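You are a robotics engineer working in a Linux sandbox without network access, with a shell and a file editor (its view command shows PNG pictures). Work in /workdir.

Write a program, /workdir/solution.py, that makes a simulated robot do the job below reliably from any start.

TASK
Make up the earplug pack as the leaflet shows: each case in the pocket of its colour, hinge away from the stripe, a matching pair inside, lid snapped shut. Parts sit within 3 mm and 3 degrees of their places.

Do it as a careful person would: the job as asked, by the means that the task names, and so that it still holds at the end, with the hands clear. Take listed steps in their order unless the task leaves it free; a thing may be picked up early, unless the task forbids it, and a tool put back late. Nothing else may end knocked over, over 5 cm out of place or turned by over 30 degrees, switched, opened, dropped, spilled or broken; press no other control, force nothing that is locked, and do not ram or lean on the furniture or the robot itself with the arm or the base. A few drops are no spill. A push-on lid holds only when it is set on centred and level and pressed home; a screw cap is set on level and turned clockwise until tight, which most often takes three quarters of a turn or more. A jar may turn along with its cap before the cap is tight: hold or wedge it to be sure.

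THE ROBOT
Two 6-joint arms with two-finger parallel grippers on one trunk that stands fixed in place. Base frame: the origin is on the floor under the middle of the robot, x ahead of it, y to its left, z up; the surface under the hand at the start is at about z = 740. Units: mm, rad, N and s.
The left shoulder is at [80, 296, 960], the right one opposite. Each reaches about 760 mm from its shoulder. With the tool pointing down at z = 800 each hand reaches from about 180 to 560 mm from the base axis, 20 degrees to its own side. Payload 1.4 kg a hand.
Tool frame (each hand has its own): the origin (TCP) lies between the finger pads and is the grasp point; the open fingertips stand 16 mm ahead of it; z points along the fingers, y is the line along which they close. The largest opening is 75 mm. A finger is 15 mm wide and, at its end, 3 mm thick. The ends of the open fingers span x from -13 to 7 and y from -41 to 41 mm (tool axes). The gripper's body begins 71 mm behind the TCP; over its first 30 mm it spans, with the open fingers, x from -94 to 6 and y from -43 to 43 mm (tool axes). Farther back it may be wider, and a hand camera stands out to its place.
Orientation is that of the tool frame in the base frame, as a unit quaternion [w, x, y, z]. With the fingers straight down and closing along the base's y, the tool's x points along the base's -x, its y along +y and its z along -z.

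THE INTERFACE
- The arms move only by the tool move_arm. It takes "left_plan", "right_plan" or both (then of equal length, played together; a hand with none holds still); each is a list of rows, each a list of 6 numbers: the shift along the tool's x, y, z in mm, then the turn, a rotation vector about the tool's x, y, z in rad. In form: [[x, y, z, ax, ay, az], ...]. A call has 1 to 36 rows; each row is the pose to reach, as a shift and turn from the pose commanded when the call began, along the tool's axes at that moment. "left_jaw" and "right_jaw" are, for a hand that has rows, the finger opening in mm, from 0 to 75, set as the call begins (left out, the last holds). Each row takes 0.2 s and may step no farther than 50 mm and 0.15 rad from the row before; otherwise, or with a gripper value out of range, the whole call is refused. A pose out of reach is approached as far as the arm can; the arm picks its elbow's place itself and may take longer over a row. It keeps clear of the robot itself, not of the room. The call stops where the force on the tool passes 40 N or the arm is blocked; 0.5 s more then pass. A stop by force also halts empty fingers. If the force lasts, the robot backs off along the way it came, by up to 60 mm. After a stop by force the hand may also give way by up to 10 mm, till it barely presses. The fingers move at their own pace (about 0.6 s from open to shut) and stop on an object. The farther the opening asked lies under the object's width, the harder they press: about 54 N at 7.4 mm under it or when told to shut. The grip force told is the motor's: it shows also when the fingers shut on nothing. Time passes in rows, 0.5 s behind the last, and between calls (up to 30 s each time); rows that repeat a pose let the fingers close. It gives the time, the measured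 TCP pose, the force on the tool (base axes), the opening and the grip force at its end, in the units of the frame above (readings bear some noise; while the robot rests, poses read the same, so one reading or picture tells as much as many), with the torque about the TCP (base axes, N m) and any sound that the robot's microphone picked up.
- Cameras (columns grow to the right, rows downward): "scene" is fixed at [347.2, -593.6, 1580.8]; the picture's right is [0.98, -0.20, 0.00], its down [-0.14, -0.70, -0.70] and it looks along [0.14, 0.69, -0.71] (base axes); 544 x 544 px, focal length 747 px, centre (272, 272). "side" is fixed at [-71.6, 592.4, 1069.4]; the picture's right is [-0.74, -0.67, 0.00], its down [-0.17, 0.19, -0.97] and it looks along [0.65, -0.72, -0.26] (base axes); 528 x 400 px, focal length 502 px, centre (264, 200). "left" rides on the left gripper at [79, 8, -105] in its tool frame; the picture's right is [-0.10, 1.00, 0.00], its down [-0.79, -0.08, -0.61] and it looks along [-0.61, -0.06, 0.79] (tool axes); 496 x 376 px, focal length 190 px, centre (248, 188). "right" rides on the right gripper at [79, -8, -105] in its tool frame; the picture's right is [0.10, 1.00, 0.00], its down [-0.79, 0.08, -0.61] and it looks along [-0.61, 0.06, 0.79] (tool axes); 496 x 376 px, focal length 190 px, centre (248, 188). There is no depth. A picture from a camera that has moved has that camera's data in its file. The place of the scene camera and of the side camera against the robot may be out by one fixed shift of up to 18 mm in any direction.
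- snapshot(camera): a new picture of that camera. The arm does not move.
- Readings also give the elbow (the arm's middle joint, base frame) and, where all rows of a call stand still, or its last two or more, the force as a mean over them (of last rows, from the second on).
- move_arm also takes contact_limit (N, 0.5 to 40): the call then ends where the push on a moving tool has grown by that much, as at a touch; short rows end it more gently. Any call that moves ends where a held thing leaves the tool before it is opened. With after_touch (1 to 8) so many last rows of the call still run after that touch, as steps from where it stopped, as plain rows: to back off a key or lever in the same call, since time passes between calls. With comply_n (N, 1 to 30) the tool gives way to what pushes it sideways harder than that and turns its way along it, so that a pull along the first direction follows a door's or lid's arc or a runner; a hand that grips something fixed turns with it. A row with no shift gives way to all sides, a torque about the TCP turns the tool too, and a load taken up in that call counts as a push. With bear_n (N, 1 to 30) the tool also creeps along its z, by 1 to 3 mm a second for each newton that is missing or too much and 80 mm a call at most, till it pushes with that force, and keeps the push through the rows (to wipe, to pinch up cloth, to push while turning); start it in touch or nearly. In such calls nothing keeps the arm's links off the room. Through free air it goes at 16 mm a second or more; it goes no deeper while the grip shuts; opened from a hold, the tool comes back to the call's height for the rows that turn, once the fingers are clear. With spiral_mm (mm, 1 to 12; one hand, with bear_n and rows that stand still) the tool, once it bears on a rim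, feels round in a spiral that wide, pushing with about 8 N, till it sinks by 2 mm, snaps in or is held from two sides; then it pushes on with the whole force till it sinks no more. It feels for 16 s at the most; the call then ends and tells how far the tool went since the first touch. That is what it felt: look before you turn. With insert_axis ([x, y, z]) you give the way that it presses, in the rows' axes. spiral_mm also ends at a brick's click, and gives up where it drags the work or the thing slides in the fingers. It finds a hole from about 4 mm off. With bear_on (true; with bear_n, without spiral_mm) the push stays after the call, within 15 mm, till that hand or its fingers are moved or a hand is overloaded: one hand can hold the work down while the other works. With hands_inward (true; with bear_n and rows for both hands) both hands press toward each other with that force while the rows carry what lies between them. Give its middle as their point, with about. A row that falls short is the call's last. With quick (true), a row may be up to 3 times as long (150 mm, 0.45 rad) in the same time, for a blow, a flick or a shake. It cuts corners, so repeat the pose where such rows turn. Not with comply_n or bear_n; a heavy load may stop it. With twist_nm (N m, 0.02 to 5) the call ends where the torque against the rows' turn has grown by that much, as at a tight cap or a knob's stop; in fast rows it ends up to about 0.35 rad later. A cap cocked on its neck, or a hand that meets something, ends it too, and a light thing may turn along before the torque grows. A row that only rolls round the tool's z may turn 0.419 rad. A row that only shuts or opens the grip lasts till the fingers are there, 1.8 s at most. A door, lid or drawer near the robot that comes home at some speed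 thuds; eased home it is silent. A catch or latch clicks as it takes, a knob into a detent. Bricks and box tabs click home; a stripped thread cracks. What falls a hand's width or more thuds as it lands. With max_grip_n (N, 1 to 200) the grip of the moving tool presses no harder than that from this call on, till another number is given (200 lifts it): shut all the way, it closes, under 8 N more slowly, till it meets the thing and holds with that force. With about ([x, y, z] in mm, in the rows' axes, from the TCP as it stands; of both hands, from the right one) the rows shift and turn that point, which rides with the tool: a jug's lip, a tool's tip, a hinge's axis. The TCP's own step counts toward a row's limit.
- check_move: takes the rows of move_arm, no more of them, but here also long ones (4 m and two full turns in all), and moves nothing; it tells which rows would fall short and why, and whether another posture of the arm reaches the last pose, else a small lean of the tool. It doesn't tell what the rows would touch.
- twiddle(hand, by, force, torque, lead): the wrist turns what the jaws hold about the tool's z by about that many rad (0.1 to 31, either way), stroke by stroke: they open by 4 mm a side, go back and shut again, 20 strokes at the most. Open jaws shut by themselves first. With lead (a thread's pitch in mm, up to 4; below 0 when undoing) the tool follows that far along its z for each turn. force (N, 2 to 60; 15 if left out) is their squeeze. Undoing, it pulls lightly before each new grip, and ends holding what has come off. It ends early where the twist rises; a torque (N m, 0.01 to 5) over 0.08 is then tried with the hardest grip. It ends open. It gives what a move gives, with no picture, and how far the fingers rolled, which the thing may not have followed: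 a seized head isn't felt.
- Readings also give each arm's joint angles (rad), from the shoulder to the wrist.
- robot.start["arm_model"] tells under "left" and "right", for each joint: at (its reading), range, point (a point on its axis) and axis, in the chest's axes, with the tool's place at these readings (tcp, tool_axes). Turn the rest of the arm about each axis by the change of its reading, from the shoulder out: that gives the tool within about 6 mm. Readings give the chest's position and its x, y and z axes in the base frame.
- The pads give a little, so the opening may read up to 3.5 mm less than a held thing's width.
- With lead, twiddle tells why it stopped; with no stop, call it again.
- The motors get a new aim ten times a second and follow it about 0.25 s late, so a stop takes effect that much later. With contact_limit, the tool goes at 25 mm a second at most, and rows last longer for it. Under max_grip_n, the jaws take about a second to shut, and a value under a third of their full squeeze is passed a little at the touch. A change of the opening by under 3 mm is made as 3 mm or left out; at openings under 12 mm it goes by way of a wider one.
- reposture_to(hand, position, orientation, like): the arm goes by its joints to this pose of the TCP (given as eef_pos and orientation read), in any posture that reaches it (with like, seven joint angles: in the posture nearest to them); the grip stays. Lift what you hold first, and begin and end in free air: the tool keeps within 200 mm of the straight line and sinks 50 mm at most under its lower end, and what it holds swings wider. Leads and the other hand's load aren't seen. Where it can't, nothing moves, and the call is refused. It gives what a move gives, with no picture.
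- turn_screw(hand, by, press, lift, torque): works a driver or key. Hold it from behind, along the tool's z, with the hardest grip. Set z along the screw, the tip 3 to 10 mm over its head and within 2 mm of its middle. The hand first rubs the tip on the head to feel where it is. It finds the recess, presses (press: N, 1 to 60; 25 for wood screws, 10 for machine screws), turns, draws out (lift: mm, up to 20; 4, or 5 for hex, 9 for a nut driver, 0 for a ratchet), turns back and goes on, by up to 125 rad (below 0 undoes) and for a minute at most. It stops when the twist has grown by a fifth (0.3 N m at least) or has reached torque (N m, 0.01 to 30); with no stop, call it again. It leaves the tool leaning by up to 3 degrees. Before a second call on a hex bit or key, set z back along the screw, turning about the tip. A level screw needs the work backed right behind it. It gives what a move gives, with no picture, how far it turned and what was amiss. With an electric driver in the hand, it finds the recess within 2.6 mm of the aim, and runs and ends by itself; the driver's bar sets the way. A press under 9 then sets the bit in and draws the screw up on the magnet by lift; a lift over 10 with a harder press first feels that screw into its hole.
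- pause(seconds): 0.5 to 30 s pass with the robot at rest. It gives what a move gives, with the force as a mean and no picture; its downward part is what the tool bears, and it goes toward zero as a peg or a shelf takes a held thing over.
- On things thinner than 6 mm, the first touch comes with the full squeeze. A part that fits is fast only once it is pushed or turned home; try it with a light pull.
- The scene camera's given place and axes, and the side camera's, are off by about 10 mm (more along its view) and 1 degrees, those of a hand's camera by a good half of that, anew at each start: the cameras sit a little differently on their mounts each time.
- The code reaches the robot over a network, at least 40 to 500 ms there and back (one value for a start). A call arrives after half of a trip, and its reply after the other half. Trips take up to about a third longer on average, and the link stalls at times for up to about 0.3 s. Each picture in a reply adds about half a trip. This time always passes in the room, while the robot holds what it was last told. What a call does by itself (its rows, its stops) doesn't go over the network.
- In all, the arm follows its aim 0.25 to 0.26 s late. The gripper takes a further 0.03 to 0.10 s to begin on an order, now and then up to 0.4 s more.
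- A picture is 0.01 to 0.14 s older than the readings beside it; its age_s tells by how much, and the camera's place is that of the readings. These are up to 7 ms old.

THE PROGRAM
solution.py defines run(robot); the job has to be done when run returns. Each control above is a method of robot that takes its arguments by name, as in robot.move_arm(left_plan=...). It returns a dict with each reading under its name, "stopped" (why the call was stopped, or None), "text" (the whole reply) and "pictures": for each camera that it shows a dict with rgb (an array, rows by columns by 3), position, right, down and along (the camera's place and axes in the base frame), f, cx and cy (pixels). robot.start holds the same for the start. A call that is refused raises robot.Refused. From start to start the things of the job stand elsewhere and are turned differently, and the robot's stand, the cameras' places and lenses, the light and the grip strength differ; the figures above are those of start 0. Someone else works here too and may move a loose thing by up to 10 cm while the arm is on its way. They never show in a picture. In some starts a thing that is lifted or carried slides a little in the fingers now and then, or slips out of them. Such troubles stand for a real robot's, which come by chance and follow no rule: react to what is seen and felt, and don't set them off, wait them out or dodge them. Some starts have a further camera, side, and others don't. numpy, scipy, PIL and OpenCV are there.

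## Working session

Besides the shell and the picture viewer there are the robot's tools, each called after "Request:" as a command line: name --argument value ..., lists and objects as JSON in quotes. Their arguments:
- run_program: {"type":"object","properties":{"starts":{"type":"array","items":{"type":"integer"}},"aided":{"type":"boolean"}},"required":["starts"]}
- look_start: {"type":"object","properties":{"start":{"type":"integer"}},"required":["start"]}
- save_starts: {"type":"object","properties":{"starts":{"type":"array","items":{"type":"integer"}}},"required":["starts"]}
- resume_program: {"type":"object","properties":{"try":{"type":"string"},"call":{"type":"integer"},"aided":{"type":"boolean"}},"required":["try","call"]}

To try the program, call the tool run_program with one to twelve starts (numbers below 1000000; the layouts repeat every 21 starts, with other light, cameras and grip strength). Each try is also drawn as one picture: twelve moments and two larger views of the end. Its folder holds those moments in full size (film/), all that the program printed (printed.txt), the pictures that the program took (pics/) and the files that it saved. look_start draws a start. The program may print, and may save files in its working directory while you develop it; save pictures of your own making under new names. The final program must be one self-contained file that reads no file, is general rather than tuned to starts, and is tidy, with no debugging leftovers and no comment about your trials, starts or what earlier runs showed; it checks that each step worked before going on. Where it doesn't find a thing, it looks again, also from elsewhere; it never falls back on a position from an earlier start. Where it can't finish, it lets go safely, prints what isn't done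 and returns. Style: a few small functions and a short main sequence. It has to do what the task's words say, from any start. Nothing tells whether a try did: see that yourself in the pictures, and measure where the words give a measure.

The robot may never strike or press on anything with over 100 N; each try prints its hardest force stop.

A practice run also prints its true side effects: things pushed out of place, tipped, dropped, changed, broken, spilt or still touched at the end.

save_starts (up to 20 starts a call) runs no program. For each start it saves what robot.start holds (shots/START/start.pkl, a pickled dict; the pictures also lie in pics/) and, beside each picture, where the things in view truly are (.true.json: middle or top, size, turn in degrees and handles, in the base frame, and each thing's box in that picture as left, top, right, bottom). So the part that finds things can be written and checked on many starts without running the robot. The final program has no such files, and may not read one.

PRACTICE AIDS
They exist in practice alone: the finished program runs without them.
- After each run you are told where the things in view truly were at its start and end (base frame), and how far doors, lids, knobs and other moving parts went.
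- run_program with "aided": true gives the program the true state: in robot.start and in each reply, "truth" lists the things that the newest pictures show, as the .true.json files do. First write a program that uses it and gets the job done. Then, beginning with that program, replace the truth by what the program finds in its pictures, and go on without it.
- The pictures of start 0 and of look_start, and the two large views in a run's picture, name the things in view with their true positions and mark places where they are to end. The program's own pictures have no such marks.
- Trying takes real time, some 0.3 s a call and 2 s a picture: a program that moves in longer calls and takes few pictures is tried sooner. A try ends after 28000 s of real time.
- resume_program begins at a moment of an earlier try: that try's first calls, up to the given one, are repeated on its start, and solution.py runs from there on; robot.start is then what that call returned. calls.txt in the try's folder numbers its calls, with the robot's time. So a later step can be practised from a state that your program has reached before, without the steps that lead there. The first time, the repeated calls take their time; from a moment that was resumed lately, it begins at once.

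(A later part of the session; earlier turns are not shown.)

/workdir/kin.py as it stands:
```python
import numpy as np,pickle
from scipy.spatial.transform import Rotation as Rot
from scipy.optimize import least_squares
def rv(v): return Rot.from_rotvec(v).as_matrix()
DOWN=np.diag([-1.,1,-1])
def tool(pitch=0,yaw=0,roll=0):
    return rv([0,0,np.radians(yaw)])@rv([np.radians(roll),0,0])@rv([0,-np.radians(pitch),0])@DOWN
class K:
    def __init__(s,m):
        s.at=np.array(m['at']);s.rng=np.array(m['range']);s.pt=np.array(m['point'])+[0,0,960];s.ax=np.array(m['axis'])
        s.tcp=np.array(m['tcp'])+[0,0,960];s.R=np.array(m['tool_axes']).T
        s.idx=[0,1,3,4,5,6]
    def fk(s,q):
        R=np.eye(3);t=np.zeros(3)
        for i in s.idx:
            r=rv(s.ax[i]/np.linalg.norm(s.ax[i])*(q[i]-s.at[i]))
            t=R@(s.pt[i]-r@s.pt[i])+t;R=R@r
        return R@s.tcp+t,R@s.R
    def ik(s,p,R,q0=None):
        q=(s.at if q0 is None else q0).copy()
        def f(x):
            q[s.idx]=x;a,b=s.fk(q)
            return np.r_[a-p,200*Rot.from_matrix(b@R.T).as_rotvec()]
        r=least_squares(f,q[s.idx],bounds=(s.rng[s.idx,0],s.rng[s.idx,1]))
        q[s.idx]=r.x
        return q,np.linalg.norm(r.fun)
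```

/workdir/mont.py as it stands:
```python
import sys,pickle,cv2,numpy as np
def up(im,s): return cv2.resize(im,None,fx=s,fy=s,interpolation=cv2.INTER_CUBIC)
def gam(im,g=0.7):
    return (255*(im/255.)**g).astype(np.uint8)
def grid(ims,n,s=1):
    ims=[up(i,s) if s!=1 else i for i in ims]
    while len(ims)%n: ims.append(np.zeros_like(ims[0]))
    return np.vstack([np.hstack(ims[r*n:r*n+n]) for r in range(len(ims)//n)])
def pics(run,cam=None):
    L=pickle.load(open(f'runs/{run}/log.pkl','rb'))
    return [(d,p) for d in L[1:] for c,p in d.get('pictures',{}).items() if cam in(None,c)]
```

```bash
cd /workdir; python3 -c "
from kin import *
np.set_printoptions(precision=0,suppress=True,linewidth=200,formatter={'float':lambda x:'%4.0f'%x})
A=pickle.load(open('runs/005_start0/log.pkl','rb'));B=pickle.load(open('runs/005_start2/log.pkl','rb'))
idx=[0,1,3,4,5,6]
q0=[d for d in A if 'qc' in d][0]['qc']
for a,b in zip(A,B):
    if 'qc' not in a: continue
    print('%6s'%a['tag'],'cmd',1000*(a['qc']-q0)[idx],'err',1000*(np.array(a['left_joint angles'])-a['qc'])[idx],1000*(np.array(b['left_joint angles'])-b['qc'])[idx])
"; ls -la --time-style=full-iso runs/005_start0/ runs/005_start2 | grep -E "solution|log|film.png"
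```

```text
  rest cmd [   0    0    0    0    0    0] err [  -8  -25   21  -14  -15  -10] [  -8  -25   28  -21  -13   -8]
  rest cmd [   0    0    0    0    0    0] err [  -7  -25   21  -14  -13  -10] [  -8  -25   26  -21  -13   -6]
 pause cmd [   0    0    0    0    0    0] err [  -7  -23   17  -14  -13  -10] [  -7  -23   24  -21  -13   -6]
   tri cmd [   8   -8   -8   16   16   16] err [  -6  -15   18  -19  -17  -15] [  -6  -15   29  -23  -17  -12]
   tri cmd [  16  -16  -16   32   32   32] err [  -7   -7   11  -13  -17  -14] [  -7   -9   25  -18  -17  -14]
   tri cmd [  24  -24  -24   48   48   48] err [  -4    1   15  -13  -16  -16] [  -4   -1   22  -15  -14  -14]
   tri cmd [  32  -32  -32   64   64   64] err [  -5    7   20  -20  -16  -13] [  -9    7   27  -17  -15  -11]
   tri cmd [  40  -40  -40   80   80   80] err [  -7   15   19  -15  -18  -16] [  -7   15   17  -14  -15  -13]
   tri cmd [  48  -48  -48   96   96   96] err [  -6   23   15  -10  -17  -17] [  -8   21   25  -21  -15  -15]
   tri cmd [  40  -40  -40   80   80   80] err [   0   15    3    9    4    3] [  -1   13   17   -1    4    1]
   tri cmd [  32  -32  -32   64   64   64] err [   5    7   -3   18   10   12] [   5    7    7   15   12   10]
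   tri cmd [  24  -24  -24   48   48   48] err [   6   -1  -11   17   12   16] [   6   -1   -1   15   17   12]
   tri cmd [  16  -16  -16   32   32   32] err [   7   -7   -9   20   14   18] [   5   -9   -0   12   16   16]
   tri cmd [   8   -8   -8   16   16   16] err [   8  -15   -4   17   14   18] [   5  -17   -1   10   16   14]
   tri cmd [   0    0    0    0    0    0] err [   7  -23  -11   18   13   15] [   6  -25   -0   12   15   16]
   tri cmd [  -8    8    8  -16  -16  -16] err [   5  -24  -13   18    8   13] [   3  -26   -8   14   10   11]
   tri cmd [ -16   16   16  -32  -32  -32] err [   9  -25   -7   16   15   17] [   6  -27   -7   16   15   13]
   tri cmd [ -24   24   24  -48  -48  -48] err [   7  -25   -7   13   14   17] [   3  -23  -10   17   12   14]
   tri cmd [ -32   32   32  -64  -64  -64] err [   6  -24  -11   17   10   18] [   3  -24  -11   19   10   14]
   tri cmd [ -40   40   40  -80  -80  -80] err [   4  -22  -18   21    9   16] [   4  -20  -11   21   12    9]
   tri cmd [ -48   48   48  -96  -96  -96] err [   3  -26  -10   18    8   13] [   5  -26  -10   16   13   13]
   tri cmd [ -40   40   40  -80  -80  -80] err [  -2  -16   -2    2  -10   -5] [  -2  -18    3   -7   -5   -5]
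   tri cmd [ -32   32   32  -64  -64  -64] err [  -6   -8    6   -7  -16  -14] [  -6  -10   10  -13  -10  -12]
   tri cmd [ -24   24   24  -48  -48  -48] err [  -5   -2   12  -11  -14  -14] [  -5   -2   18  -18  -13  -14]
   tri cmd [ -16   16   16  -32  -32  -32] err [  -6    6   19  -22  -15  -16] [  -6    6   13  -10  -15  -11]
   tri cmd [  -8    8    8  -16  -16  -16] err [  -6   14   21  -17  -15  -16] [  -7   14   18  -14  -17  -13]
   tri cmd [   0    0    0    0    0    0] err [  -5   20   26  -19  -12  -15] [  -8   20   12  -10  -15  -15]
  jump cmd [  64  -64  -64  128  128  128] err [  -1   23   11  -30  -24  -23] [  -4   16   18  -35  -28  -28]
 jump2 cmd [  64  -64  -64  128  128  128] err [  -1   23   11  -11  -10  -10] [  -4   14   18  -20  -14  -17]
  jump cmd [ -64   64   64 -128 -128 -128] err [   3  -14  -10   32   31   31] [  -2  -14   -7   22   17   22]
 jump2 cmd [ -64   64   64 -128 -128 -128] err [   2  -14  -10   13    6   13] [  -2  -14   -5    8    8   13]
  jump cmd [  32  -32  -32   64   64   64] err [   0   17   23  -39  -36  -34] [   1   10   20  -32  -25  -20]
 jump2 cmd [  32  -32  -32   64   64   64] err [   1   12   18  -15  -16  -16] [   1   10   20  -13  -16  -11]
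  jump cmd [ -32   32   32  -64  -64  -64] err [   1  -24  -10   26   19   23] [   1  -21   -6   20   19   19]
 jump2 cmd [ -32   32   32  -64  -64  -64] err [  -1  -22   -8   17    3    9] [  -1  -21   -3    7    7   11]
  jump cmd [  48  -48  -48   96   96   96] err [  -1   32    9  -24  -33  -24] [  -8   26    9  -30  -31  -29]
 jump2 cmd [  48  -48  -48   96   96   96] err [   1   25    8   -9  -13   -8] [  -8   21    8  -10  -15  -15]
  jump cmd [   0    0    0    0    0    0] err [   2  -20  -21   33   22   25] [  -1  -23   -5   26   20   23]
 jump2 cmd [   0    0    0    0    0    0] err [   0  -20  -18   21    9   15] [  -3  -23   -4   11    8    9]
  fine cmd [  -2    2    2   -4   -4   -4] err [   2  -22  -18   22   12   17] [  -1  -25   -6    8   10   12]
  fine cmd [  -4    4    4   -8   -8   -8] err [   4  -22  -20   24   12   17] [   1  -20   -8   12    9   10]
  fine cmd [  -6    6    6  -12  -12  -12] err [   5  -22  -18   21   11   14] [   3  -21  -10   16   13   14]
  fine cmd [  -8    8    8  -16  -16  -16] err [   7  -23  -17   20   10   11] [   3  -23  -12   16   11   11]
  fine cmd [ -10   10   10  -20  -20  -20] err [   9  -23  -17   20   12   14] [   5  -23  -14   17   14   12]
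  fine cmd [ -12   12   12  -24  -24  -24] err [   9  -23  -16   17   16   16] [   7  -21  -12   14   14   14]
  fine cmd [ -14   14   14  -28  -28  -28] err [   7  -25  -14   18   15   11] [   6  -16   -9   14   11   13]
  fine cmd [ -16   16   16  -32  -32  -32] err [   4  -25   -9   13    6   12] [   6  -18  -11   18   15   15]
  fine cmd [ -18   18   18  -36  -36  -36] err [   6  -22  -11   17   10   16] [   1  -20  -13   15    7   11]
  fine cmd [ -20   20   20  -40  -40  -40] err [   5  -21  -13   19    9    9] [   3  -22  -15   16    7   11]
  fine cmd [ -22   22   22  -44  -44  -44] err [   7  -21  -12   14   13   13] [   5  -24  -10   13   11   15]
  fine cmd [ -24   24   24  -48  -48  -48] err [   7  -23  -12   15   14   16] [   5  -25  -12   15   10   16]
  fine cmd [ -26   26   26  -52  -52  -52] err [   7  -23  -14   17   12    9] [   4  -20  -14   19    7    9]
  fine cmd [ -28   28   28  -56  -56  -56] err [   7  -24  -16   18   11   11] [   4  -22  -14   16    9   11]
  fine cmd [ -30   30   30  -60  -60  -60] err [   6  -24  -16   18    6   15] [   6  -22  -14   16   12   15]
  fine cmd [ -32   32   32  -64  -64  -64] err [   8  -24  -13   17   10   19] [   6  -22  -15   19   12   16]
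-rw-r--r-- 1 agent agent  963086 1970-01-01 00:00:00.000000000 +0000 film.png
-rw-r--r-- 1 agent agent 3327704 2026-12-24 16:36:38.413032813 +0000 log.pkl
-rw-r--r-- 1 agent agent    3516 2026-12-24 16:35:48.508806906 +0000 solution.py
-rw-r--r-- 1 agent agent  894098 1970-01-01 00:00:00.000000000 +0000 film.png
-rw-r--r-- 1 agent agent 3327643 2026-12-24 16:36:38.433377657 +0000 log.pkl
-rw-r--r-- 1 agent agent    3516 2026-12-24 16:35:50.932463827 +0000 solution.py
```

```bash
cd /workdir; cat > base1.py <<'EOF'
import numpy as np, pickle, os, time
from scipy.spatial.transform import Rotation as Rot
def rv(v): return Rot.from_rotvec(v).as_matrix()
def lg(R): return Rot.from_matrix(R).as_rotvec()
DOWN=np.diag([-1.,1,-1])
def tool(pitch=0,yaw=0,roll=0):
    return rv([0,0,np.radians(yaw)])@rv([np.radians(roll),0,0])@rv([0,-np.radians(pitch),0])@DOWN
def qm(q): return Rot.from_quat([q[1],q[2],q[3],q[0]]).as_matrix()
LOG=[]
def rec(tag,r,**k):
    d={a:b for a,b in r.items() if a!='text' or r.get('stopped')}
    d.update(k); d['tag']=tag
    LOG.append(d)
def dump():
    pickle.dump(LOG,open('log.pkl','wb'))
IDX=[0,1,3,4,5,6]
class K:
    def __init__(s,m):
        s.at=np.array(m['at'])[IDX];s.rng=np.array(m['range'])[IDX];s.pt=np.array(m['point'])[IDX]+[0,0,960];s.ax=np.array(m['axis'])[IDX]
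        s.ax/=np.linalg.norm(s.ax,axis=1)[:,None]
        s.tcp=np.array(m['tcp'])+[0,0,960];u,_,v=np.linalg.svd(np.array(m['tool_axes']).T);s.R=u@v
    def fk(s,q,jac=False):
        R=np.eye(3);t=np.zeros(3);A=[];P=[]
        rs=rv(s.ax*(q-s.at)[:,None])
        for i in range(6):
            A.append(R@s.ax[i]);P.append(R@s.pt[i]+t)
            t=R@(s.pt[i]-rs[i]@s.pt[i])+t;R=R@rs[i]
        p=R@s.tcp+t
        if jac: return p,R@s.R,np.vstack([np.cross(A,p-np.array(P)).T,np.array(A).T])
        return p,R@s.R
    def ik(s,p,R,q0=None):
        q=(s.at if q0 is None else q0).copy();W=np.array([1,1,1,200,200,200.])
        for _ in range(40):
            a,b,J=s.fk(q,True);e=np.r_[p-a,lg(R@b.T)]*W
            if np.linalg.norm(e)<0.01: break
            J=J*W[:,None];d=np.linalg.solve(J.T@J+4*np.eye(6),J.T@e)
            q=np.clip(q+d*min(1,0.4/np.abs(d).max()),s.rng[:,0],s.rng[:,1])
        return q,np.linalg.norm(e)
BAND=np.array([6,23,16,16,13,14])*1e-3
class Arm:
    def __init__(s,robot,side):
        s.robot=robot;s.side=side;s.r=robot.start;s.k=K(robot.start['arm_model'][side])
        s.p=np.array(s.r[side+'_eef_pos']);s.R=qm(s.r[side+'_orientation'])
    def meas(s): return np.array(s.r[s.side+'_eef_pos']),qm(s.r[s.side+'_orientation'])
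    @property
    def q(s): return np.array(s.r[s.side+'_joint angles'])[IDX]
    def play(s,qs,jaw=None,tag='',**kw):
        P=[s.k.fk(q) for q in qs]
        kw[s.side+'_plan']=[np.r_[s.R.T@(p-s.p),lg(s.R.T@R)].tolist() for p,R in P]
        if jaw is not None: kw[s.side+'_jaw']=jaw
        q0=s.q;p0=s.meas()[0]
        s.r=s.robot.move_arm(**kw)
        s.p,s.R=P[-1]
        if s.r['stopped']:
            print(tag,s.r['stopped']);s.p,s.R=s.meas()
        rec(tag,s.r,side=s.side,qs=np.array(qs),q0=q0,p0=p0)
    def go(s,p,R,step=20,jaw=None,tag='',**kw):
        p=np.array(p,float);p0,R0=s.meas();w=lg(R@R0.T)
        n=int(min(30,max(2,np.ceil(np.linalg.norm(p-p0)/step),np.ceil(np.linalg.norm(w)/0.06))))
        q=s.q;Q=[q]
        for i in range(n):
            f=(1-np.cos(np.pi*(i+1)/n))/2
            q,e=s.k.ik(p0+(p-p0)*f,rv(w*f)@R0,q);Q.append(q)
        if e>1: print('unreachable',tag,e)
        Q=np.array(Q);dq=np.diff(Q,axis=0);sg=np.clip(dq/0.001,-1,1)
        rows=[Q[0]+BAND*sg[0]*0.8]+list(Q[1:]+BAND*sg);rows+=[rows[-1]]*2+[Q[-1]]
        s.play(rows,jaw,tag,**kw)
        LOG[-1]['goal']=(p,R,Q[-1])
    def snap(s,cam=None,tag=''):
        r=s.robot.snapshot(camera=cam or s.side); rec(tag,r,side=s.side,read=s.meas(),q=s.q,jaw=s.r[s.side+'_gripper_width']); return r
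EOF
cat > e3.py <<'EOF'
def run(robot):
    rec('start',robot.start)
    L=Arm(robot,'left');g=np.random.default_rng(int(robot.start['left_eef_pos'][0]*10))
    L.go([450,150,900],tool(25),tag='a')
    L.go([520,100,860],tool(25),tag='a')
    qh=L.q
    for n in (1,2,3):
        for i in range(70):
            q=L.q;sg=np.where(g.random(6)<0.5+np.clip((qh-q)*10,-.4,.4),1,-1)
            a=sg*(BAND*g.uniform(0.6,1.0,6)+g.uniform(0,{1:.02,2:.014,3:0.012}[n],6))
            L.play([q+a]*n+[q],tag='pulse%d'%n)
            if i%14==0: L.snap(tag='pulse')
    dump()
EOF
cat base1.py e3.py > solution.py
```

```text
(no output)
```

Request:
run_program --starts '[0,3]'

```text
start 0: the program ran to its end; ended at 280 s after 227 calls; force stops 0; side effects: none; picture: runs/006_start0/film.png
truly, at the start (base frame, mm): tinted case middle [535.0, 245.0, 756.0], turned -90.0 degrees; silicone plug middle [438.0, -28.0, 766.0], turned -90.0 degrees; silicone plug middle [438.0, 236.0, 766.0], turned -90.0 degrees; tinted case middle [535.0, -155.0, 756.0], turned -90.0 degrees; silicone plug middle [438.0, 140.0, 766.0], turned -90.0 degrees; silicone plug middle [438.0, -124.0, 766.0], turned -90.0 degrees; tinted case middle [535.0, 315.0, 756.0], turned -90.0 degrees; silicone plug middle [438.0, 188.0, 766.0], turned -90.0 degrees; silicone plug middle [438.0, 20.0, 766.0], turned -90.0 degrees; tinted case middle [535.0, -85.0, 756.0], turned -90.0 degrees; silicone plug middle [438.0, -76.0, 766.0], turned -90.0 degrees; silicone plug middle [438.0, 284.0, 766.0], turned -90.0 degrees; red case lid middle [571.0, 245.0, 767.0], turned to 146.3 degrees (shut 0.0, open 170.0); green case lid middle [571.0, 315.0, 767.0], turned to 146.3 degrees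 (shut 0.0, open 170.0); earplug board middle [510.0, 80.0, 751.0], turned -90.0 degrees; yellow pyjama top middle [480.0, -566.0, 768.0], its own corners (two of the hem, then the upper outer ends) [[417.0, -548.0, 742.0], [446.0, -635.0, 742.0], [476.0, -662.0, 741.0], [436.0, -483.0, 741.0]], the middle of its top edge [580.0, -586.0, 742.0], 20% lying open
truly, at the end (base frame, mm): tinted case middle [535.0, 245.0, 756.0], turned -90.0 degrees; silicone plug middle [438.0, -28.0, 766.0], turned -90.0 degrees; silicone plug middle [438.0, 236.0, 766.0], turned -90.0 degrees; tinted case middle [535.0, -155.0, 756.0], turned -90.0 degrees; silicone plug middle [438.0, 140.0, 766.0], turned -90.0 degrees; silicone plug middle [438.0, -124.0, 766.0], turned -90.0 degrees; tinted case middle [535.0, 315.0, 756.0], turned -90.0 degrees; silicone plug middle [438.0, 188.0, 766.0], turned -90.0 degrees; silicone plug middle [438.0, 20.0, 766.0], turned -90.0 degrees; tinted case middle [535.0, -85.0, 756.0], turned -90.0 degrees; silicone plug middle [438.0, -76.0, 766.0], turned -90.0 degrees; silicone plug middle [438.0, 284.0, 766.0], turned -90.0 degrees; earplug board middle [510.0, 80.0, 751.0], turned -90.0 degrees; pack tray middle [540.0, 80.0, 755.0], turned -90.0 degrees; red case lid middle [571.0, 245.0, 767.0], turned to 146.3 degrees (shut 0.0, open 170.0); blue case lid middle [571.0, -85.0, 767.0], turned to 146.3 degrees (shut 0.0, open 170.0)
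truly, parts that move: red case lid turns from 0 (shut) to 170 (open) degrees: 146.3 at the start, 146.3 to 146.3 on the way, 146.3 at the end; green case lid turns from 0 (shut) to 170 (open) degrees: 146.3 at the start, 146.3 to 146.3 on the way, 146.3 at the end; blue case lid turns from 0 (shut) to 170 (open) degrees: 146.3 at the start, 146.3 to 146.3 on the way, 146.3 at the end

start 3: the program ran to its end; ended at 258 s after 227 calls; force stops 0; side effects: none; picture: runs/006_start3/film.png
truly, at the start (base frame, mm): tinted case middle [535.0, 195.0, 756.0], turned -90.0 degrees; silicone plug middle [438.0, -78.0, 766.0], turned -90.0 degrees; silicone plug middle [438.0, 186.0, 766.0], turned -90.0 degrees; tinted case middle [535.0, -205.0, 756.0], turned -90.0 degrees; silicone plug middle [438.0, 90.0, 766.0], turned -90.0 degrees; silicone plug middle [438.0, -174.0, 766.0], turned -90.0 degrees; tinted case middle [535.0, 265.0, 756.0], turned -90.0 degrees; silicone plug middle [438.0, 138.0, 766.0], turned -90.0 degrees; silicone plug middle [438.0, -30.0, 766.0], turned -90.0 degrees; tinted case middle [535.0, -135.0, 756.0], turned -90.0 degrees; silicone plug middle [438.0, -126.0, 766.0], turned -90.0 degrees; silicone plug middle [438.0, 234.0, 766.0], turned -90.0 degrees; yellow pyjama top middle [480.0, -616.0, 768.0], its own corners (two of the hem, then the upper outer ends) [[417.0, -598.0, 742.0], [446.0, -685.0, 742.0], [476.0, -712.0, 741.0], [436.0, -534.0, 741.0]], the middle of its top edge [580.0, -637.0, 742.0], 20% lying open; green case lid middle [571.0, 265.0, 767.0], turned to 146.3 degrees (shut 0.0, open 170.0); yellow case lid middle [571.0, -205.0, 767.0], turned to 146.3 degrees (shut 0.0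, open 170.0)
truly, at the end (base frame, mm): tinted case middle [535.0, 195.0, 756.0], turned -90.0 degrees; silicone plug middle [438.0, -78.0, 766.0], turned -90.0 degrees; silicone plug middle [438.0, 186.0, 766.0], turned -90.0 degrees; tinted case middle [535.0, -205.0, 756.0], turned -90.0 degrees; silicone plug middle [438.0, 90.0, 766.0], turned -90.0 degrees; silicone plug middle [438.0, -174.0, 766.0], turned -90.0 degrees; tinted case middle [535.0, 265.0, 756.0], turned -90.0 degrees; silicone plug middle [438.0, 138.0, 766.0], turned -90.0 degrees; silicone plug middle [438.0, -30.0, 766.0], turned -90.0 degrees; tinted case middle [535.0, -135.0, 756.0], turned -90.0 degrees; silicone plug middle [438.0, -126.0, 766.0], turned -90.0 degrees; silicone plug middle [438.0, 234.0, 766.0], turned -90.0 degrees; pack tray middle [540.0, 30.0, 755.0], turned -90.0 degrees; earplug board middle [510.0, 30.0, 751.0], turned -90.0 degrees; red case lid middle [571.0, 195.0, 767.0], turned to 146.3 degrees (shut 0.0, open 170.0); green case lid middle [571.0, 265.0, 767.0], turned to 146.3 degrees (shut 0.0, open 170.0)
truly, parts that move: green case lid turns from 0 (shut) to 170 (open) degrees: 146.3 at the start, 146.3 to 146.3 on the way, 146.3 at the end; yellow case lid turns from 0 (shut) to 170 (open) degrees: 146.3 at the start, 146.3 to 146.3 on the way, 146.3 at the end; red case lid turns from 0 (shut) to 170 (open) degrees: 146.3 at the start, 146.3 to 146.3 on the way, 146.3 at the end
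```

```bash
cd /workdir; python3 -c "import matplotlib" ; cat >> mont.py <<'EOF'
def scatter(series,xr,yr,size=(300,260),title=''):
    W,H=size;im=np.full((H,W,3),255,np.uint8)
    f=lambda x,y:(int((x-xr[0])/(xr[1]-xr[0])*W),int(H-(y-yr[0])/(yr[1]-yr[0])*H))
    for r,ax in((xr,0),(yr,1)):
        st=10**np.floor(np.log10((r[1]-r[0])/3));st*=[1,2,5][int(np.searchsorted([9,18],(r[1]-r[0])/st))]
        for v in np.arange(np.ceil(r[0]/st),r[1]/st)*st:
            c=(120,120,120) if abs(v)<1e-9 else (225,225,225)
            if ax==0: cv2.line(im,f(v,yr[0]),f(v,yr[1]),c);cv2.putText(im,'%g'%v,(f(v,0)[0],H-3),0,0.3,(0,0,0))
            else: cv2.line(im,f(xr[0],v),f(xr[1],v),c);cv2.putText(im,'%g'%v,(1,f(0,v)[1]),0,0.3,(0,0,0))
    for (x,y),c in zip(series,[(255,0,0),(0,0,255),(0,150,0),(200,0,200),(0,160,200),(0,0,0)]*3):
        for a,b in zip(x,y): cv2.circle(im,f(a,b),2,c,-1)
    cv2.putText(im,title,(30,12),0,0.45,(0,0,0));cv2.rectangle(im,(0,0),(W-1,H-1),(0,0,0))
    return im
EOF
python3 -c "
from mont import *
from base1 import *
ims=[]
Ls=[pickle.load(open(f'runs/006_start{i}/log.pkl','rb')) for i in (0,3)]
for L in Ls:
  for d in L:
    if 'goal' in d: print(np.round(np.array(d['left_eef_pos'])-d['goal'][0],1),np.round(1000*(np.array(d['left_joint angles'])[IDX]-d['goal'][2])))
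for n in (1,2,3):
    for j in range(6):
        S=[]
        for L in Ls:
            D=[d for d in L if d['tag']=='pulse%d'%n]
            S.append(([1000*(d['qs'][0]-d['q0'])[j] for d in D],[1000*(np.array(d['left_joint angles'])[IDX]-d['q0'])[j]+np.random.uniform(-.3,.3) for d in D]))
        ims.append(scatter(S,(-45,45),(-18,18),title=f'n{n} J{j+1}'))
cv2.imwrite('v/a.png',grid(ims,6))
"
```

```text
[-0.7  0.1 -1. ] [-1.  2. -1.  3. -3.  2.]
[-0.7  0.9 -0.4] [-3. -1.  2.  4. -3.  1.]
[ 0.4  0.4 -2.1] [-1.  9. -4.  3.  3.  6.]
[-0.9  1.4 -0.3] [-1. -2.  7. -0.  4.  8.]Traceback (most recent call last):
  File "<string>", line 1, in <module>
    import matplotlib
ModuleNotFoundError: No module named 'matplotlib'
```

View /workdir/v/a.png

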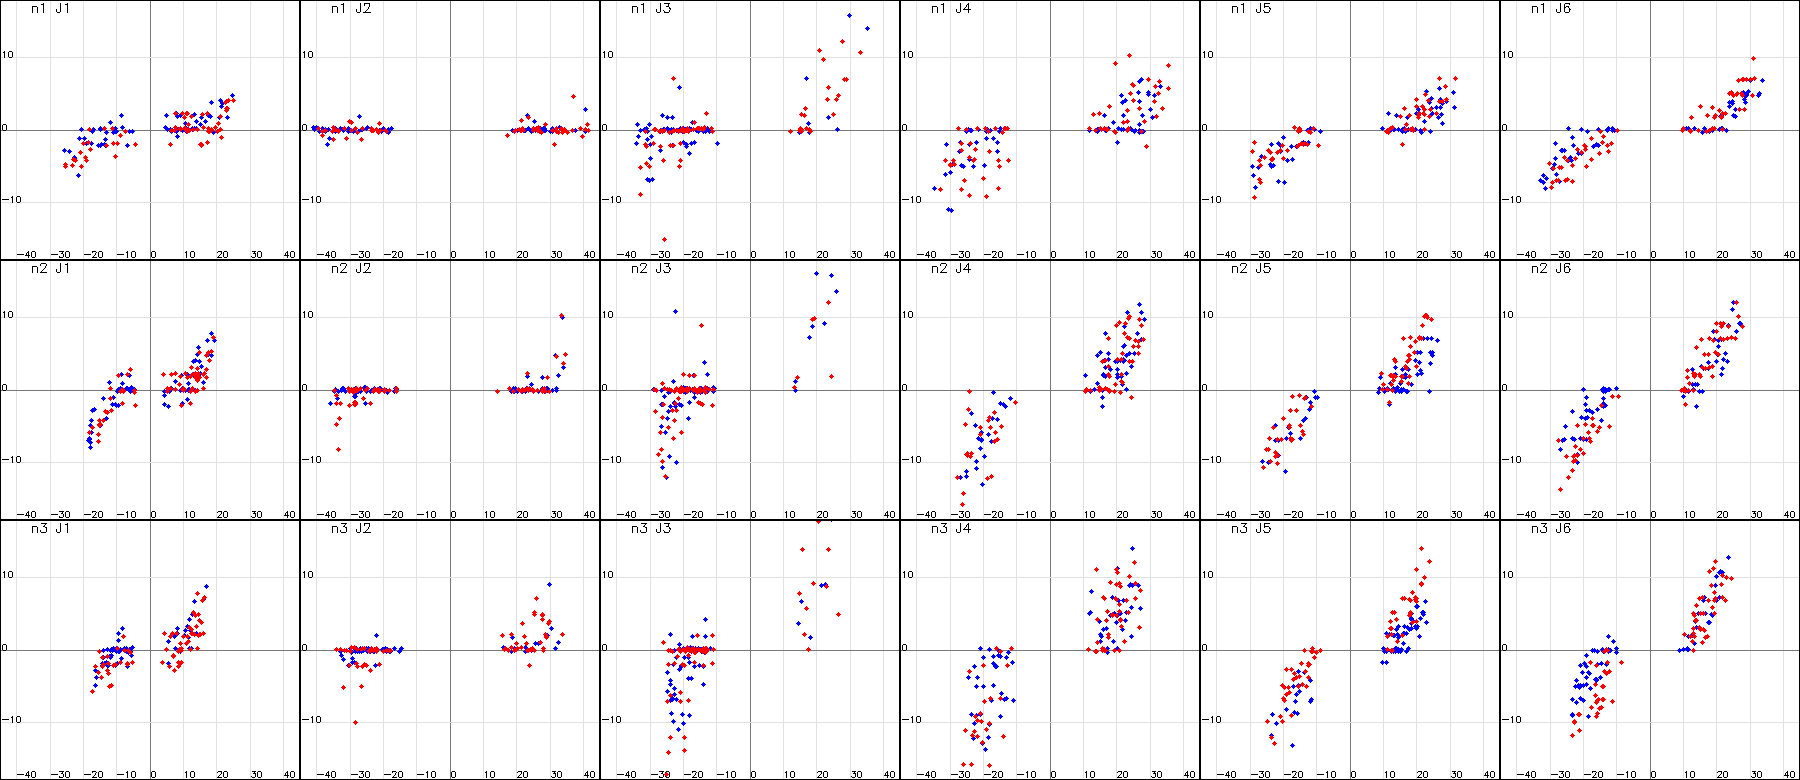

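```bash
cd /workdir; cat > e4.py <<'EOF'
def run(robot):
    rec('start',robot.start)
    L=Arm(robot,'left');Rr=Arm(robot,'right')
    def v(A,p,R,tag,jaw=None):
        A.go(p,R,tag=tag,jaw=jaw);A.snap(tag=tag)
    L.go([430,200,900],tool(10),tag='a')
    v(L,[520,160,860],tool(15),'t0')
    v(L,[550,130,815],tool(25),'t1')
    v(L,[585,140,815],tool(35),'t2')
    v(L,[610,160,830],tool(40),'t3')
    v(L,[560,60,830],tool(35),'t4')
    v(L,[600,245,835],tool(35),'c0')
    v(L,[570,245,825],tool(20),'c1')
    v(L,[560,300,825],tool(10),'c2')
    v(L,[530,245,815],tool(30),'c3')
    v(L,[500,190,805],tool(30),'p0')
    v(L,[490,236,805],tool(15),'p1')
    v(L,[450,236,815],tool(25),'p2')
    L.go([480,200,850],tool(10),tag='a')
    v(L,[540,280,835],tool(10,yaw=70),'s0')
    v(L,[545,330,825],tool(20,yaw=85),'s1')
    v(L,[550,290,830],tool(35,yaw=85),'s2')
    v(L,[540,200,830],tool(15,yaw=60),'s3')
    v(L,[450,280,815],tool(30,yaw=85),'s4')
    v(L,[440,250,805],tool(10,yaw=85),'s5')
    L.go([480,200,860],tool(10),tag='a')
    v(L,[530,190,830],tool(10,yaw=-70),'s6')
    v(L,[550,215,830],tool(30,yaw=-85),'s7')
    v(L,[550,120,815],tool(25,yaw=-80),'s8')
    v(L,[540,60,820],tool(25,yaw=-60),'s9')
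    v(L,[440,140,815],tool(35,yaw=-85),'s10')
    L.go([480,200,880],tool(20),tag='a')
    v(L,[660,120,1000],tool(80),'l0')
    v(L,[690,120,1040],tool(85),'l1')
    L.go([550,150,950],tool(40),tag='a')
    L.go([480,120,860],tool(10),tag='a')
    for j in (55,40,25,12,0): v(L,[480,120,860],tool(10),'j%d'%j,jaw=j)
    L.go([350,330,950],tool(0),tag='a',jaw=75)
    Rr.go([430,-200,900],tool(10),tag='a')
    v(Rr,[520,-100,850],tool(20),'r0')
    v(Rr,[560,-85,825],tool(30),'r1')
    v(Rr,[560,-20,815],tool(35),'r2')
    v(Rr,[480,-80,805],tool(20),'r3')
    Rr.go([480,-100,860],tool(10),tag='a')
    for j in (55,40,25,12,0): v(Rr,[480,-100,860],tool(10),'j%d'%j,jaw=j)
    dump()
EOF
cat base1.py e4.py > solution.py
```

```text
(no output)
```

Request:
run_program --starts '[0,18]'

```text
start 0: the program ran to its end; ended at 151 s after 87 calls; force stops 0; side effects: none; picture: runs/007_start0/film.png
truly, at the start (base frame, mm): tinted case middle [535.0, 245.0, 756.0], turned -90.0 degrees; silicone plug middle [438.0, -28.0, 766.0], turned -90.0 degrees; silicone plug middle [438.0, 236.0, 766.0], turned -90.0 degrees; tinted case middle [535.0, -155.0, 756.0], turned -90.0 degrees; silicone plug middle [438.0, 140.0, 766.0], turned -90.0 degrees; silicone plug middle [438.0, -124.0, 766.0], turned -90.0 degrees; tinted case middle [535.0, 315.0, 756.0], turned -90.0 degrees; silicone plug middle [438.0, 188.0, 766.0], turned -90.0 degrees; silicone plug middle [438.0, 20.0, 766.0], turned -90.0 degrees; tinted case middle [535.0, -85.0, 756.0], turned -90.0 degrees; silicone plug middle [438.0, -76.0, 766.0], turned -90.0 degrees; silicone plug middle [438.0, 284.0, 766.0], turned -90.0 degrees; red case lid middle [571.0, 245.0, 767.0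], turned to 146.3 degrees (shut 0.0, open 170.0); green case lid middle [571.0, 315.0, 767.0], turned to 146.3 degrees (shut 0.0, open 170.0); earplug board middle [510.0, 80.0, 751.0], turned -90.0 degrees; yellow pyjama top middle [480.0, -566.0, 768.0], its own corners (two of the hem, then the upper outer ends) [[417.0, -548.0, 742.0], [446.0, -635.0, 742.0], [476.0, -662.0, 741.0], [436.0, -483.0, 741.0]], the middle of its top edge [580.0, -586.0, 742.0], 20% lying open
truly, at the end (base frame, mm): tinted case middle [535.0, 245.0, 756.0], turned -90.0 degrees; silicone plug middle [438.0, -28.0, 766.0], turned -90.0 degrees; silicone plug middle [438.0, 236.0, 766.0], turned -90.0 degrees; tinted case middle [535.0, -155.0, 756.0], turned -90.0 degrees; silicone plug middle [438.0, 140.0, 766.0], turned -90.0 degrees; silicone plug middle [438.0, -124.0, 766.0], turned -90.0 degrees; tinted case middle [535.0, 315.0, 756.0], turned -90.0 degrees; silicone plug middle [438.0, 188.0, 766.0], turned -90.0 degrees; silicone plug middle [438.0, 20.0, 766.0], turned -90.0 degrees; tinted case middle [535.0, -85.0, 756.0], turned -90.0 degrees; silicone plug middle [438.0, -76.0, 766.0], turned -90.0 degrees; silicone plug middle [438.0, 284.0, 766.0], turned -90.0 degrees; blue case lid middle [571.0, -85.0, 767.0], turned to 146.3 degrees (shut 0.0, open 170.0); yellow case lid middle [571.0, -155.0, 767.0], turned to 146.3 degrees (shut 0.0, open 170.0); earplug board middle [510.0, 80.0, 751.0], turned -90.0 degrees; pack tray middle [540.0, 80.0, 755.0], turned -90.0 degrees
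truly, parts that move: red case lid turns from 0 (shut) to 170 (open) degrees: 146.3 at the start, 146.3 to 146.3 on the way, 146.3 at the end; green case lid turns from 0 (shut) to 170 (open) degrees: 146.3 at the start, 146.3 to 146.3 on the way, 146.3 at the end; blue case lid turns from 0 (shut) to 170 (open) degrees: 146.3 at the start, 146.3 to 146.3 on the way, 146.3 at the end; yellow case lid turns from 0 (shut) to 170 (open) degrees: 146.3 at the start, 146.3 to 146.3 on the way, 146.3 at the end

start 18: the program ran to its end; ended at 146 s after 87 calls; force stops 0; side effects: none; picture: runs/007_start18/film.png
truly, at the start (base frame, mm): tinted case middle [535.0, 245.0, 756.0], turned -90.0 degrees; silicone plug middle [438.0, -28.0, 766.0], turned -90.0 degrees; silicone plug middle [438.0, 236.0, 766.0], turned -90.0 degrees; tinted case middle [535.0, -155.0, 756.0], turned -90.0 degrees; silicone plug middle [438.0, 140.0, 766.0], turned -90.0 degrees; silicone plug middle [438.0, -124.0, 766.0], turned -90.0 degrees; tinted case middle [535.0, 315.0, 756.0], turned -90.0 degrees; silicone plug middle [438.0, 188.0, 766.0], turned -90.0 degrees; silicone plug middle [438.0, 20.0, 766.0], turned -90.0 degrees; tinted case middle [535.0, -85.0, 756.0], turned -90.0 degrees; silicone plug middle [438.0, -76.0, 766.0], turned -90.0 degrees; silicone plug middle [438.0, 284.0, 766.0], turned -90.0 degrees; yellow pyjama top middle [479.0, -566.0, 769.0], its own corners (two of the hem, then the upper outer ends) [[417.0, -548.0, 742.0], [445.0, -636.0, 742.0], [476.0, -663.0, 741.0], [436.0, -483.0, 741.0]], the middle of its top edge [579.0, -588.0, 754.0], 20% lying open; red case lid middle [571.0, 245.0, 767.0], turned to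 146.3 degrees (shut 0.0, open 170.0); earplug board middle [510.0, 80.0, 751.0], turned -90.0 degrees; green case lid middle [571.0, 315.0, 767.0], turned to 146.3 degrees (shut 0.0, open 170.0)
truly, at the end (base frame, mm): tinted case middle [535.0, 245.0, 756.0], turned -90.0 degrees; silicone plug middle [438.0, -28.0, 766.0], turned -90.0 degrees; silicone plug middle [438.0, 236.0, 766.0], turned -90.0 degrees; tinted case middle [535.0, -155.0, 756.0], turned -90.0 degrees; silicone plug middle [438.0, 140.0, 766.0], turned -90.0 degrees; silicone plug middle [438.0, -124.0, 766.0], turned -90.0 degrees; tinted case middle [535.0, 315.0, 756.0], turned -90.0 degrees; silicone plug middle [438.0, 188.0, 766.0], turned -90.0 degrees; silicone plug middle [438.0, 20.0, 766.0], turned -90.0 degrees; tinted case middle [535.0, -85.0, 756.0], turned -90.0 degrees; silicone plug middle [438.0, -76.0, 766.0], turned -90.0 degrees; silicone plug middle [438.0, 284.0, 766.0], turned -90.0 degrees; blue case lid middle [571.0, -85.0, 767.0], turned to 146.3 degrees (shut 0.0, open 170.0); yellow case lid middle [571.0, -155.0, 767.0], turned to 146.3 degrees (shut 0.0, open 170.0); earplug board middle [510.0, 80.0, 751.0], turned -90.0 degrees; pack tray middle [540.0, 80.0, 755.0], turned -90.0 degrees
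truly, parts that move: red case lid turns from 0 (shut) to 170 (open) degrees: 146.3 at the start, 146.3 to 146.3 on the way, 146.3 at the end; green case lid turns from 0 (shut) to 170 (open) degrees: 146.3 at the start, 146.3 to 146.3 on the way, 146.3 at the end; blue case lid turns from 0 (shut) to 170 (open) degrees: 146.3 at the start, 146.3 to 146.3 on the way, 146.3 at the end; yellow case lid turns from 0 (shut) to 170 (open) degrees: 146.3 at the start, 146.3 to 146.3 on the way, 146.3 at the end
```

```bash
cd /workdir
python3 -c "
from mont import *
P={d['tag']:p['rgb'][:,:,::-1] for d,p in pics('007_start0') if d['side']=='left'}
def lab(t):
    im=P[t].copy();cv2.putText(im,t,(5,15),0,0.5,(255,255,255));return im
cv2.imwrite('v/a.png',grid([lab(t) for t in P if t[0]!='j'][:24],4))
"
```

```text
(no output)
```

View /workdir/v/a.png

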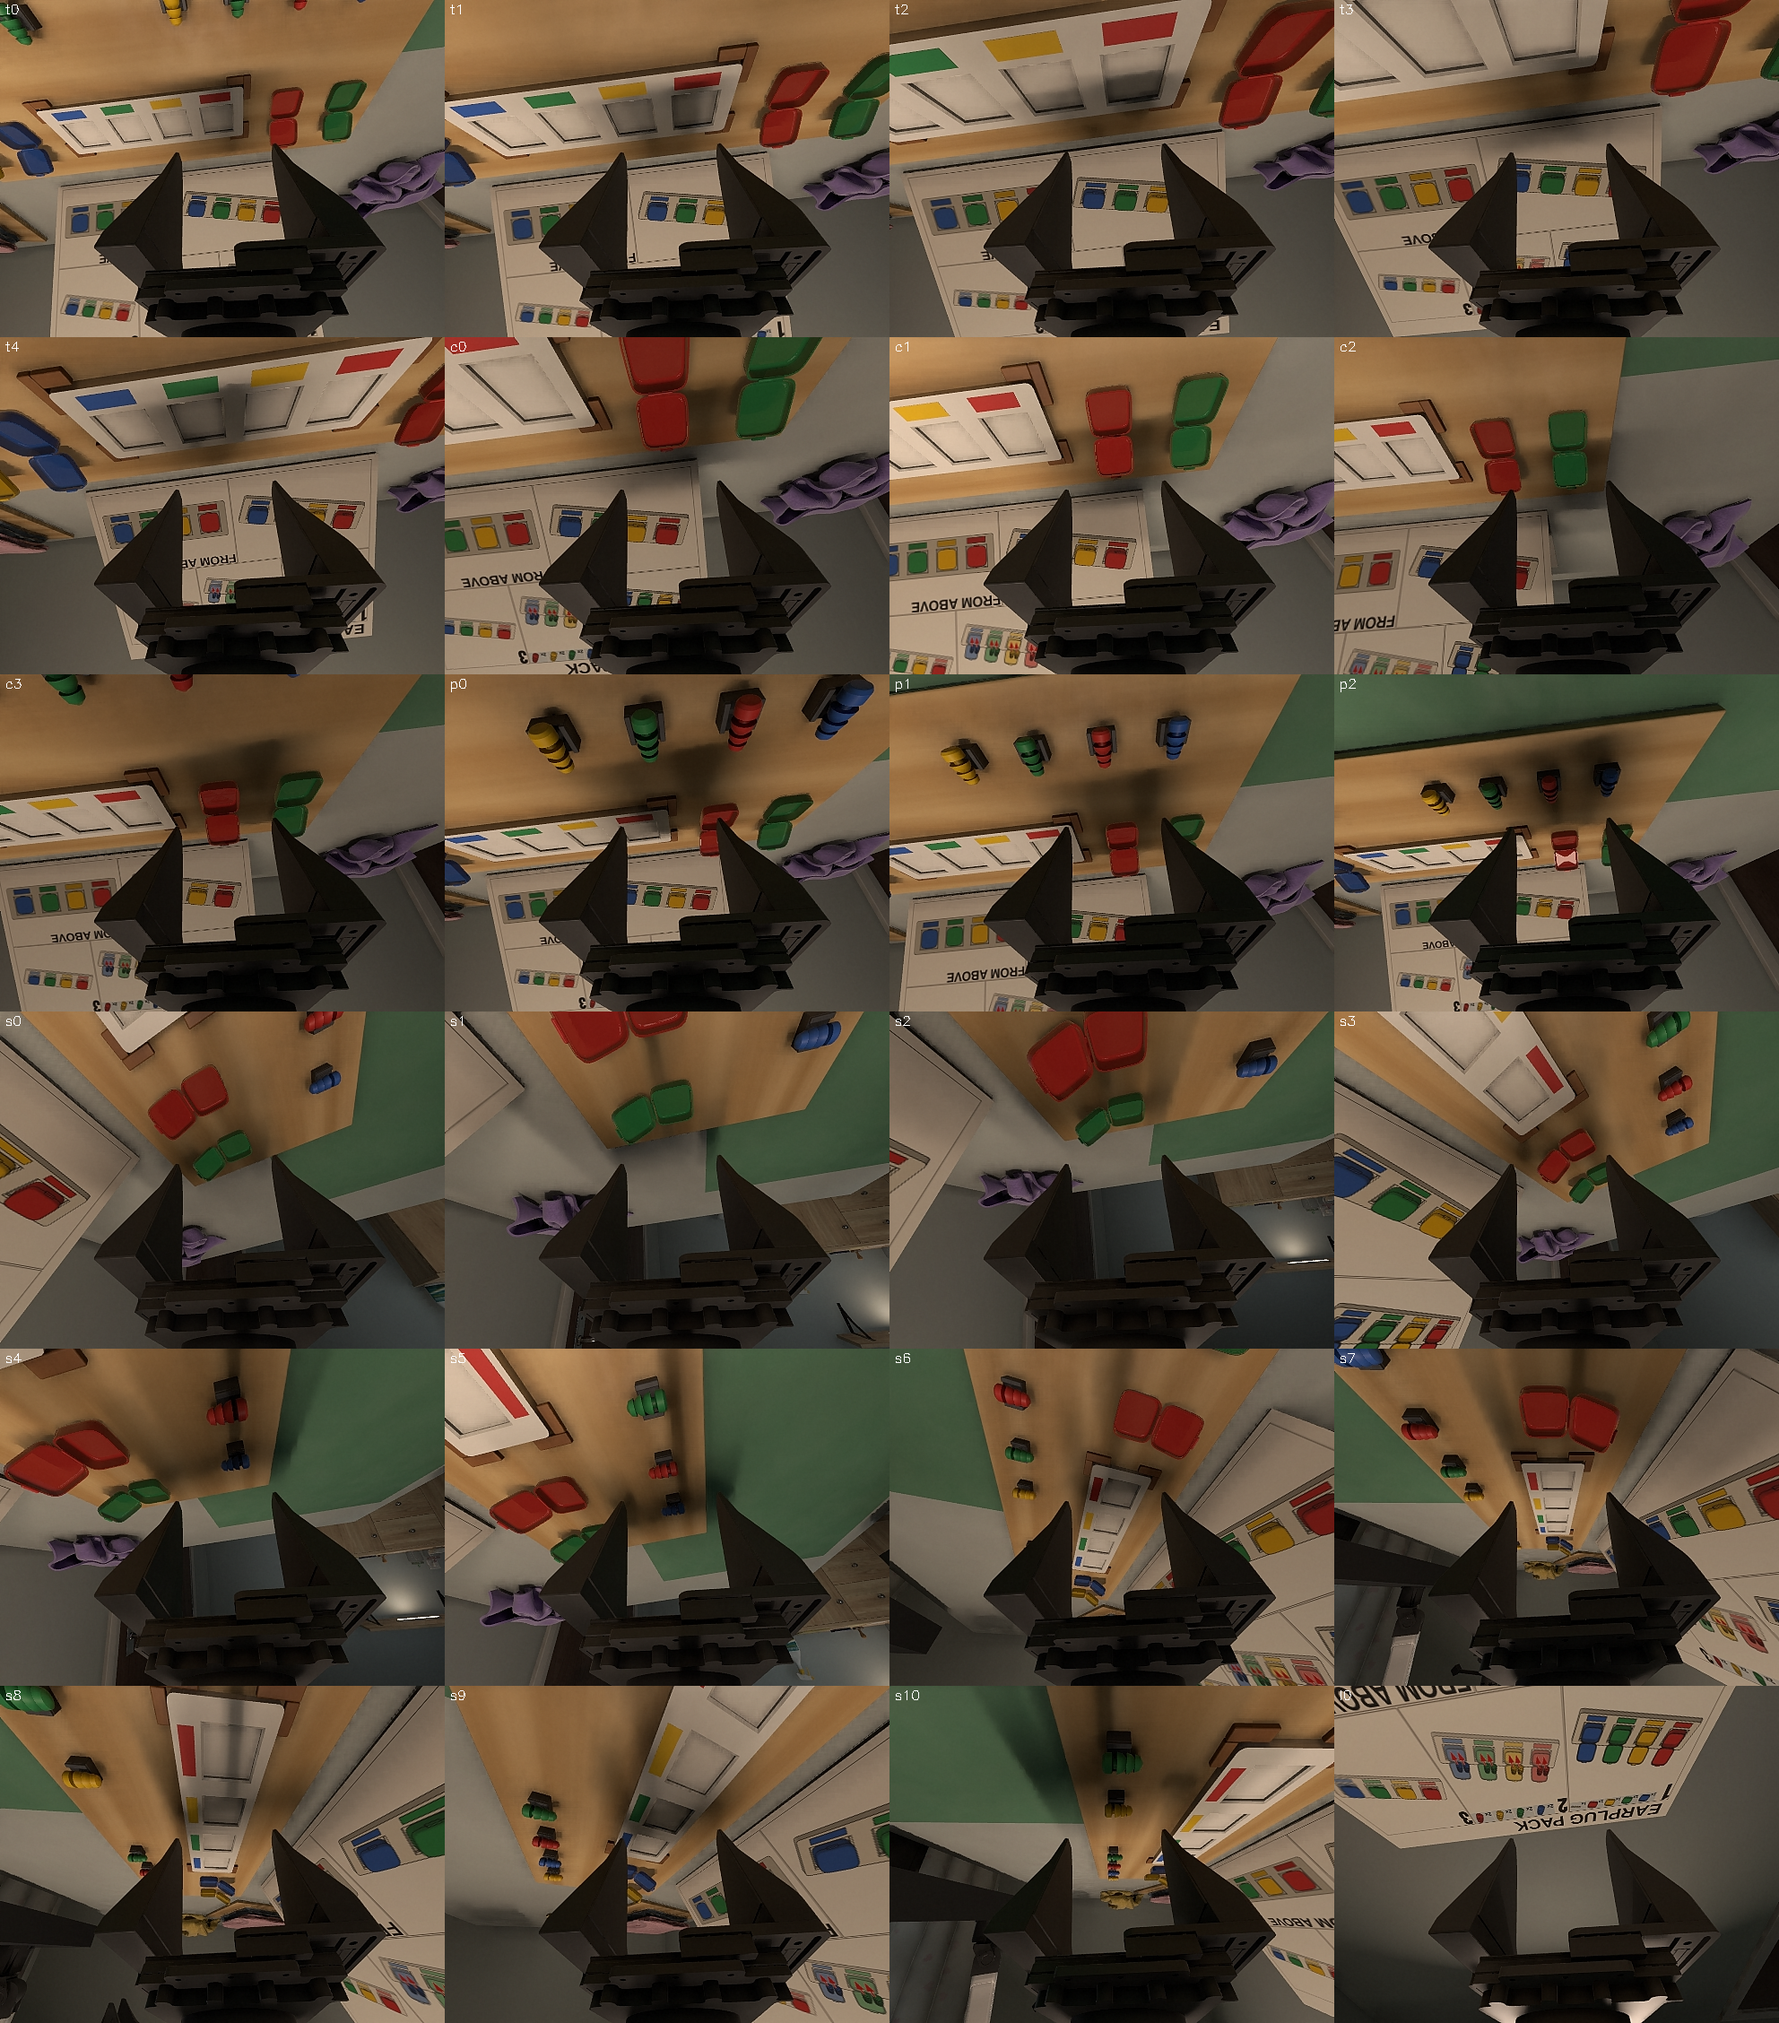

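```bash
cd /workdir; python3 -c "
from mont import *
P={d['tag']:p['rgb'][:,:,::-1] for d,p in pics('007_start0') if d['side']=='left'}
def c(t,x,y,w=130,h=100): return gam(cv2.resize(P[t][y:y+h,x:x+w],(650,500),interpolation=cv2.INTER_CUBIC),0.7)
cv2.imwrite('v/a.png',grid([c('l1',110,0,156,120),c('l0',115,35),c('s7',195,28),c('s2',140,0,182,140),c('c0',170,0,182,140),c('s5',160,15),c('s10',195,35),c('p0',70,30,182,140),c('s8',165,0,169,130)],3))
"
```

```text
(no output)
```

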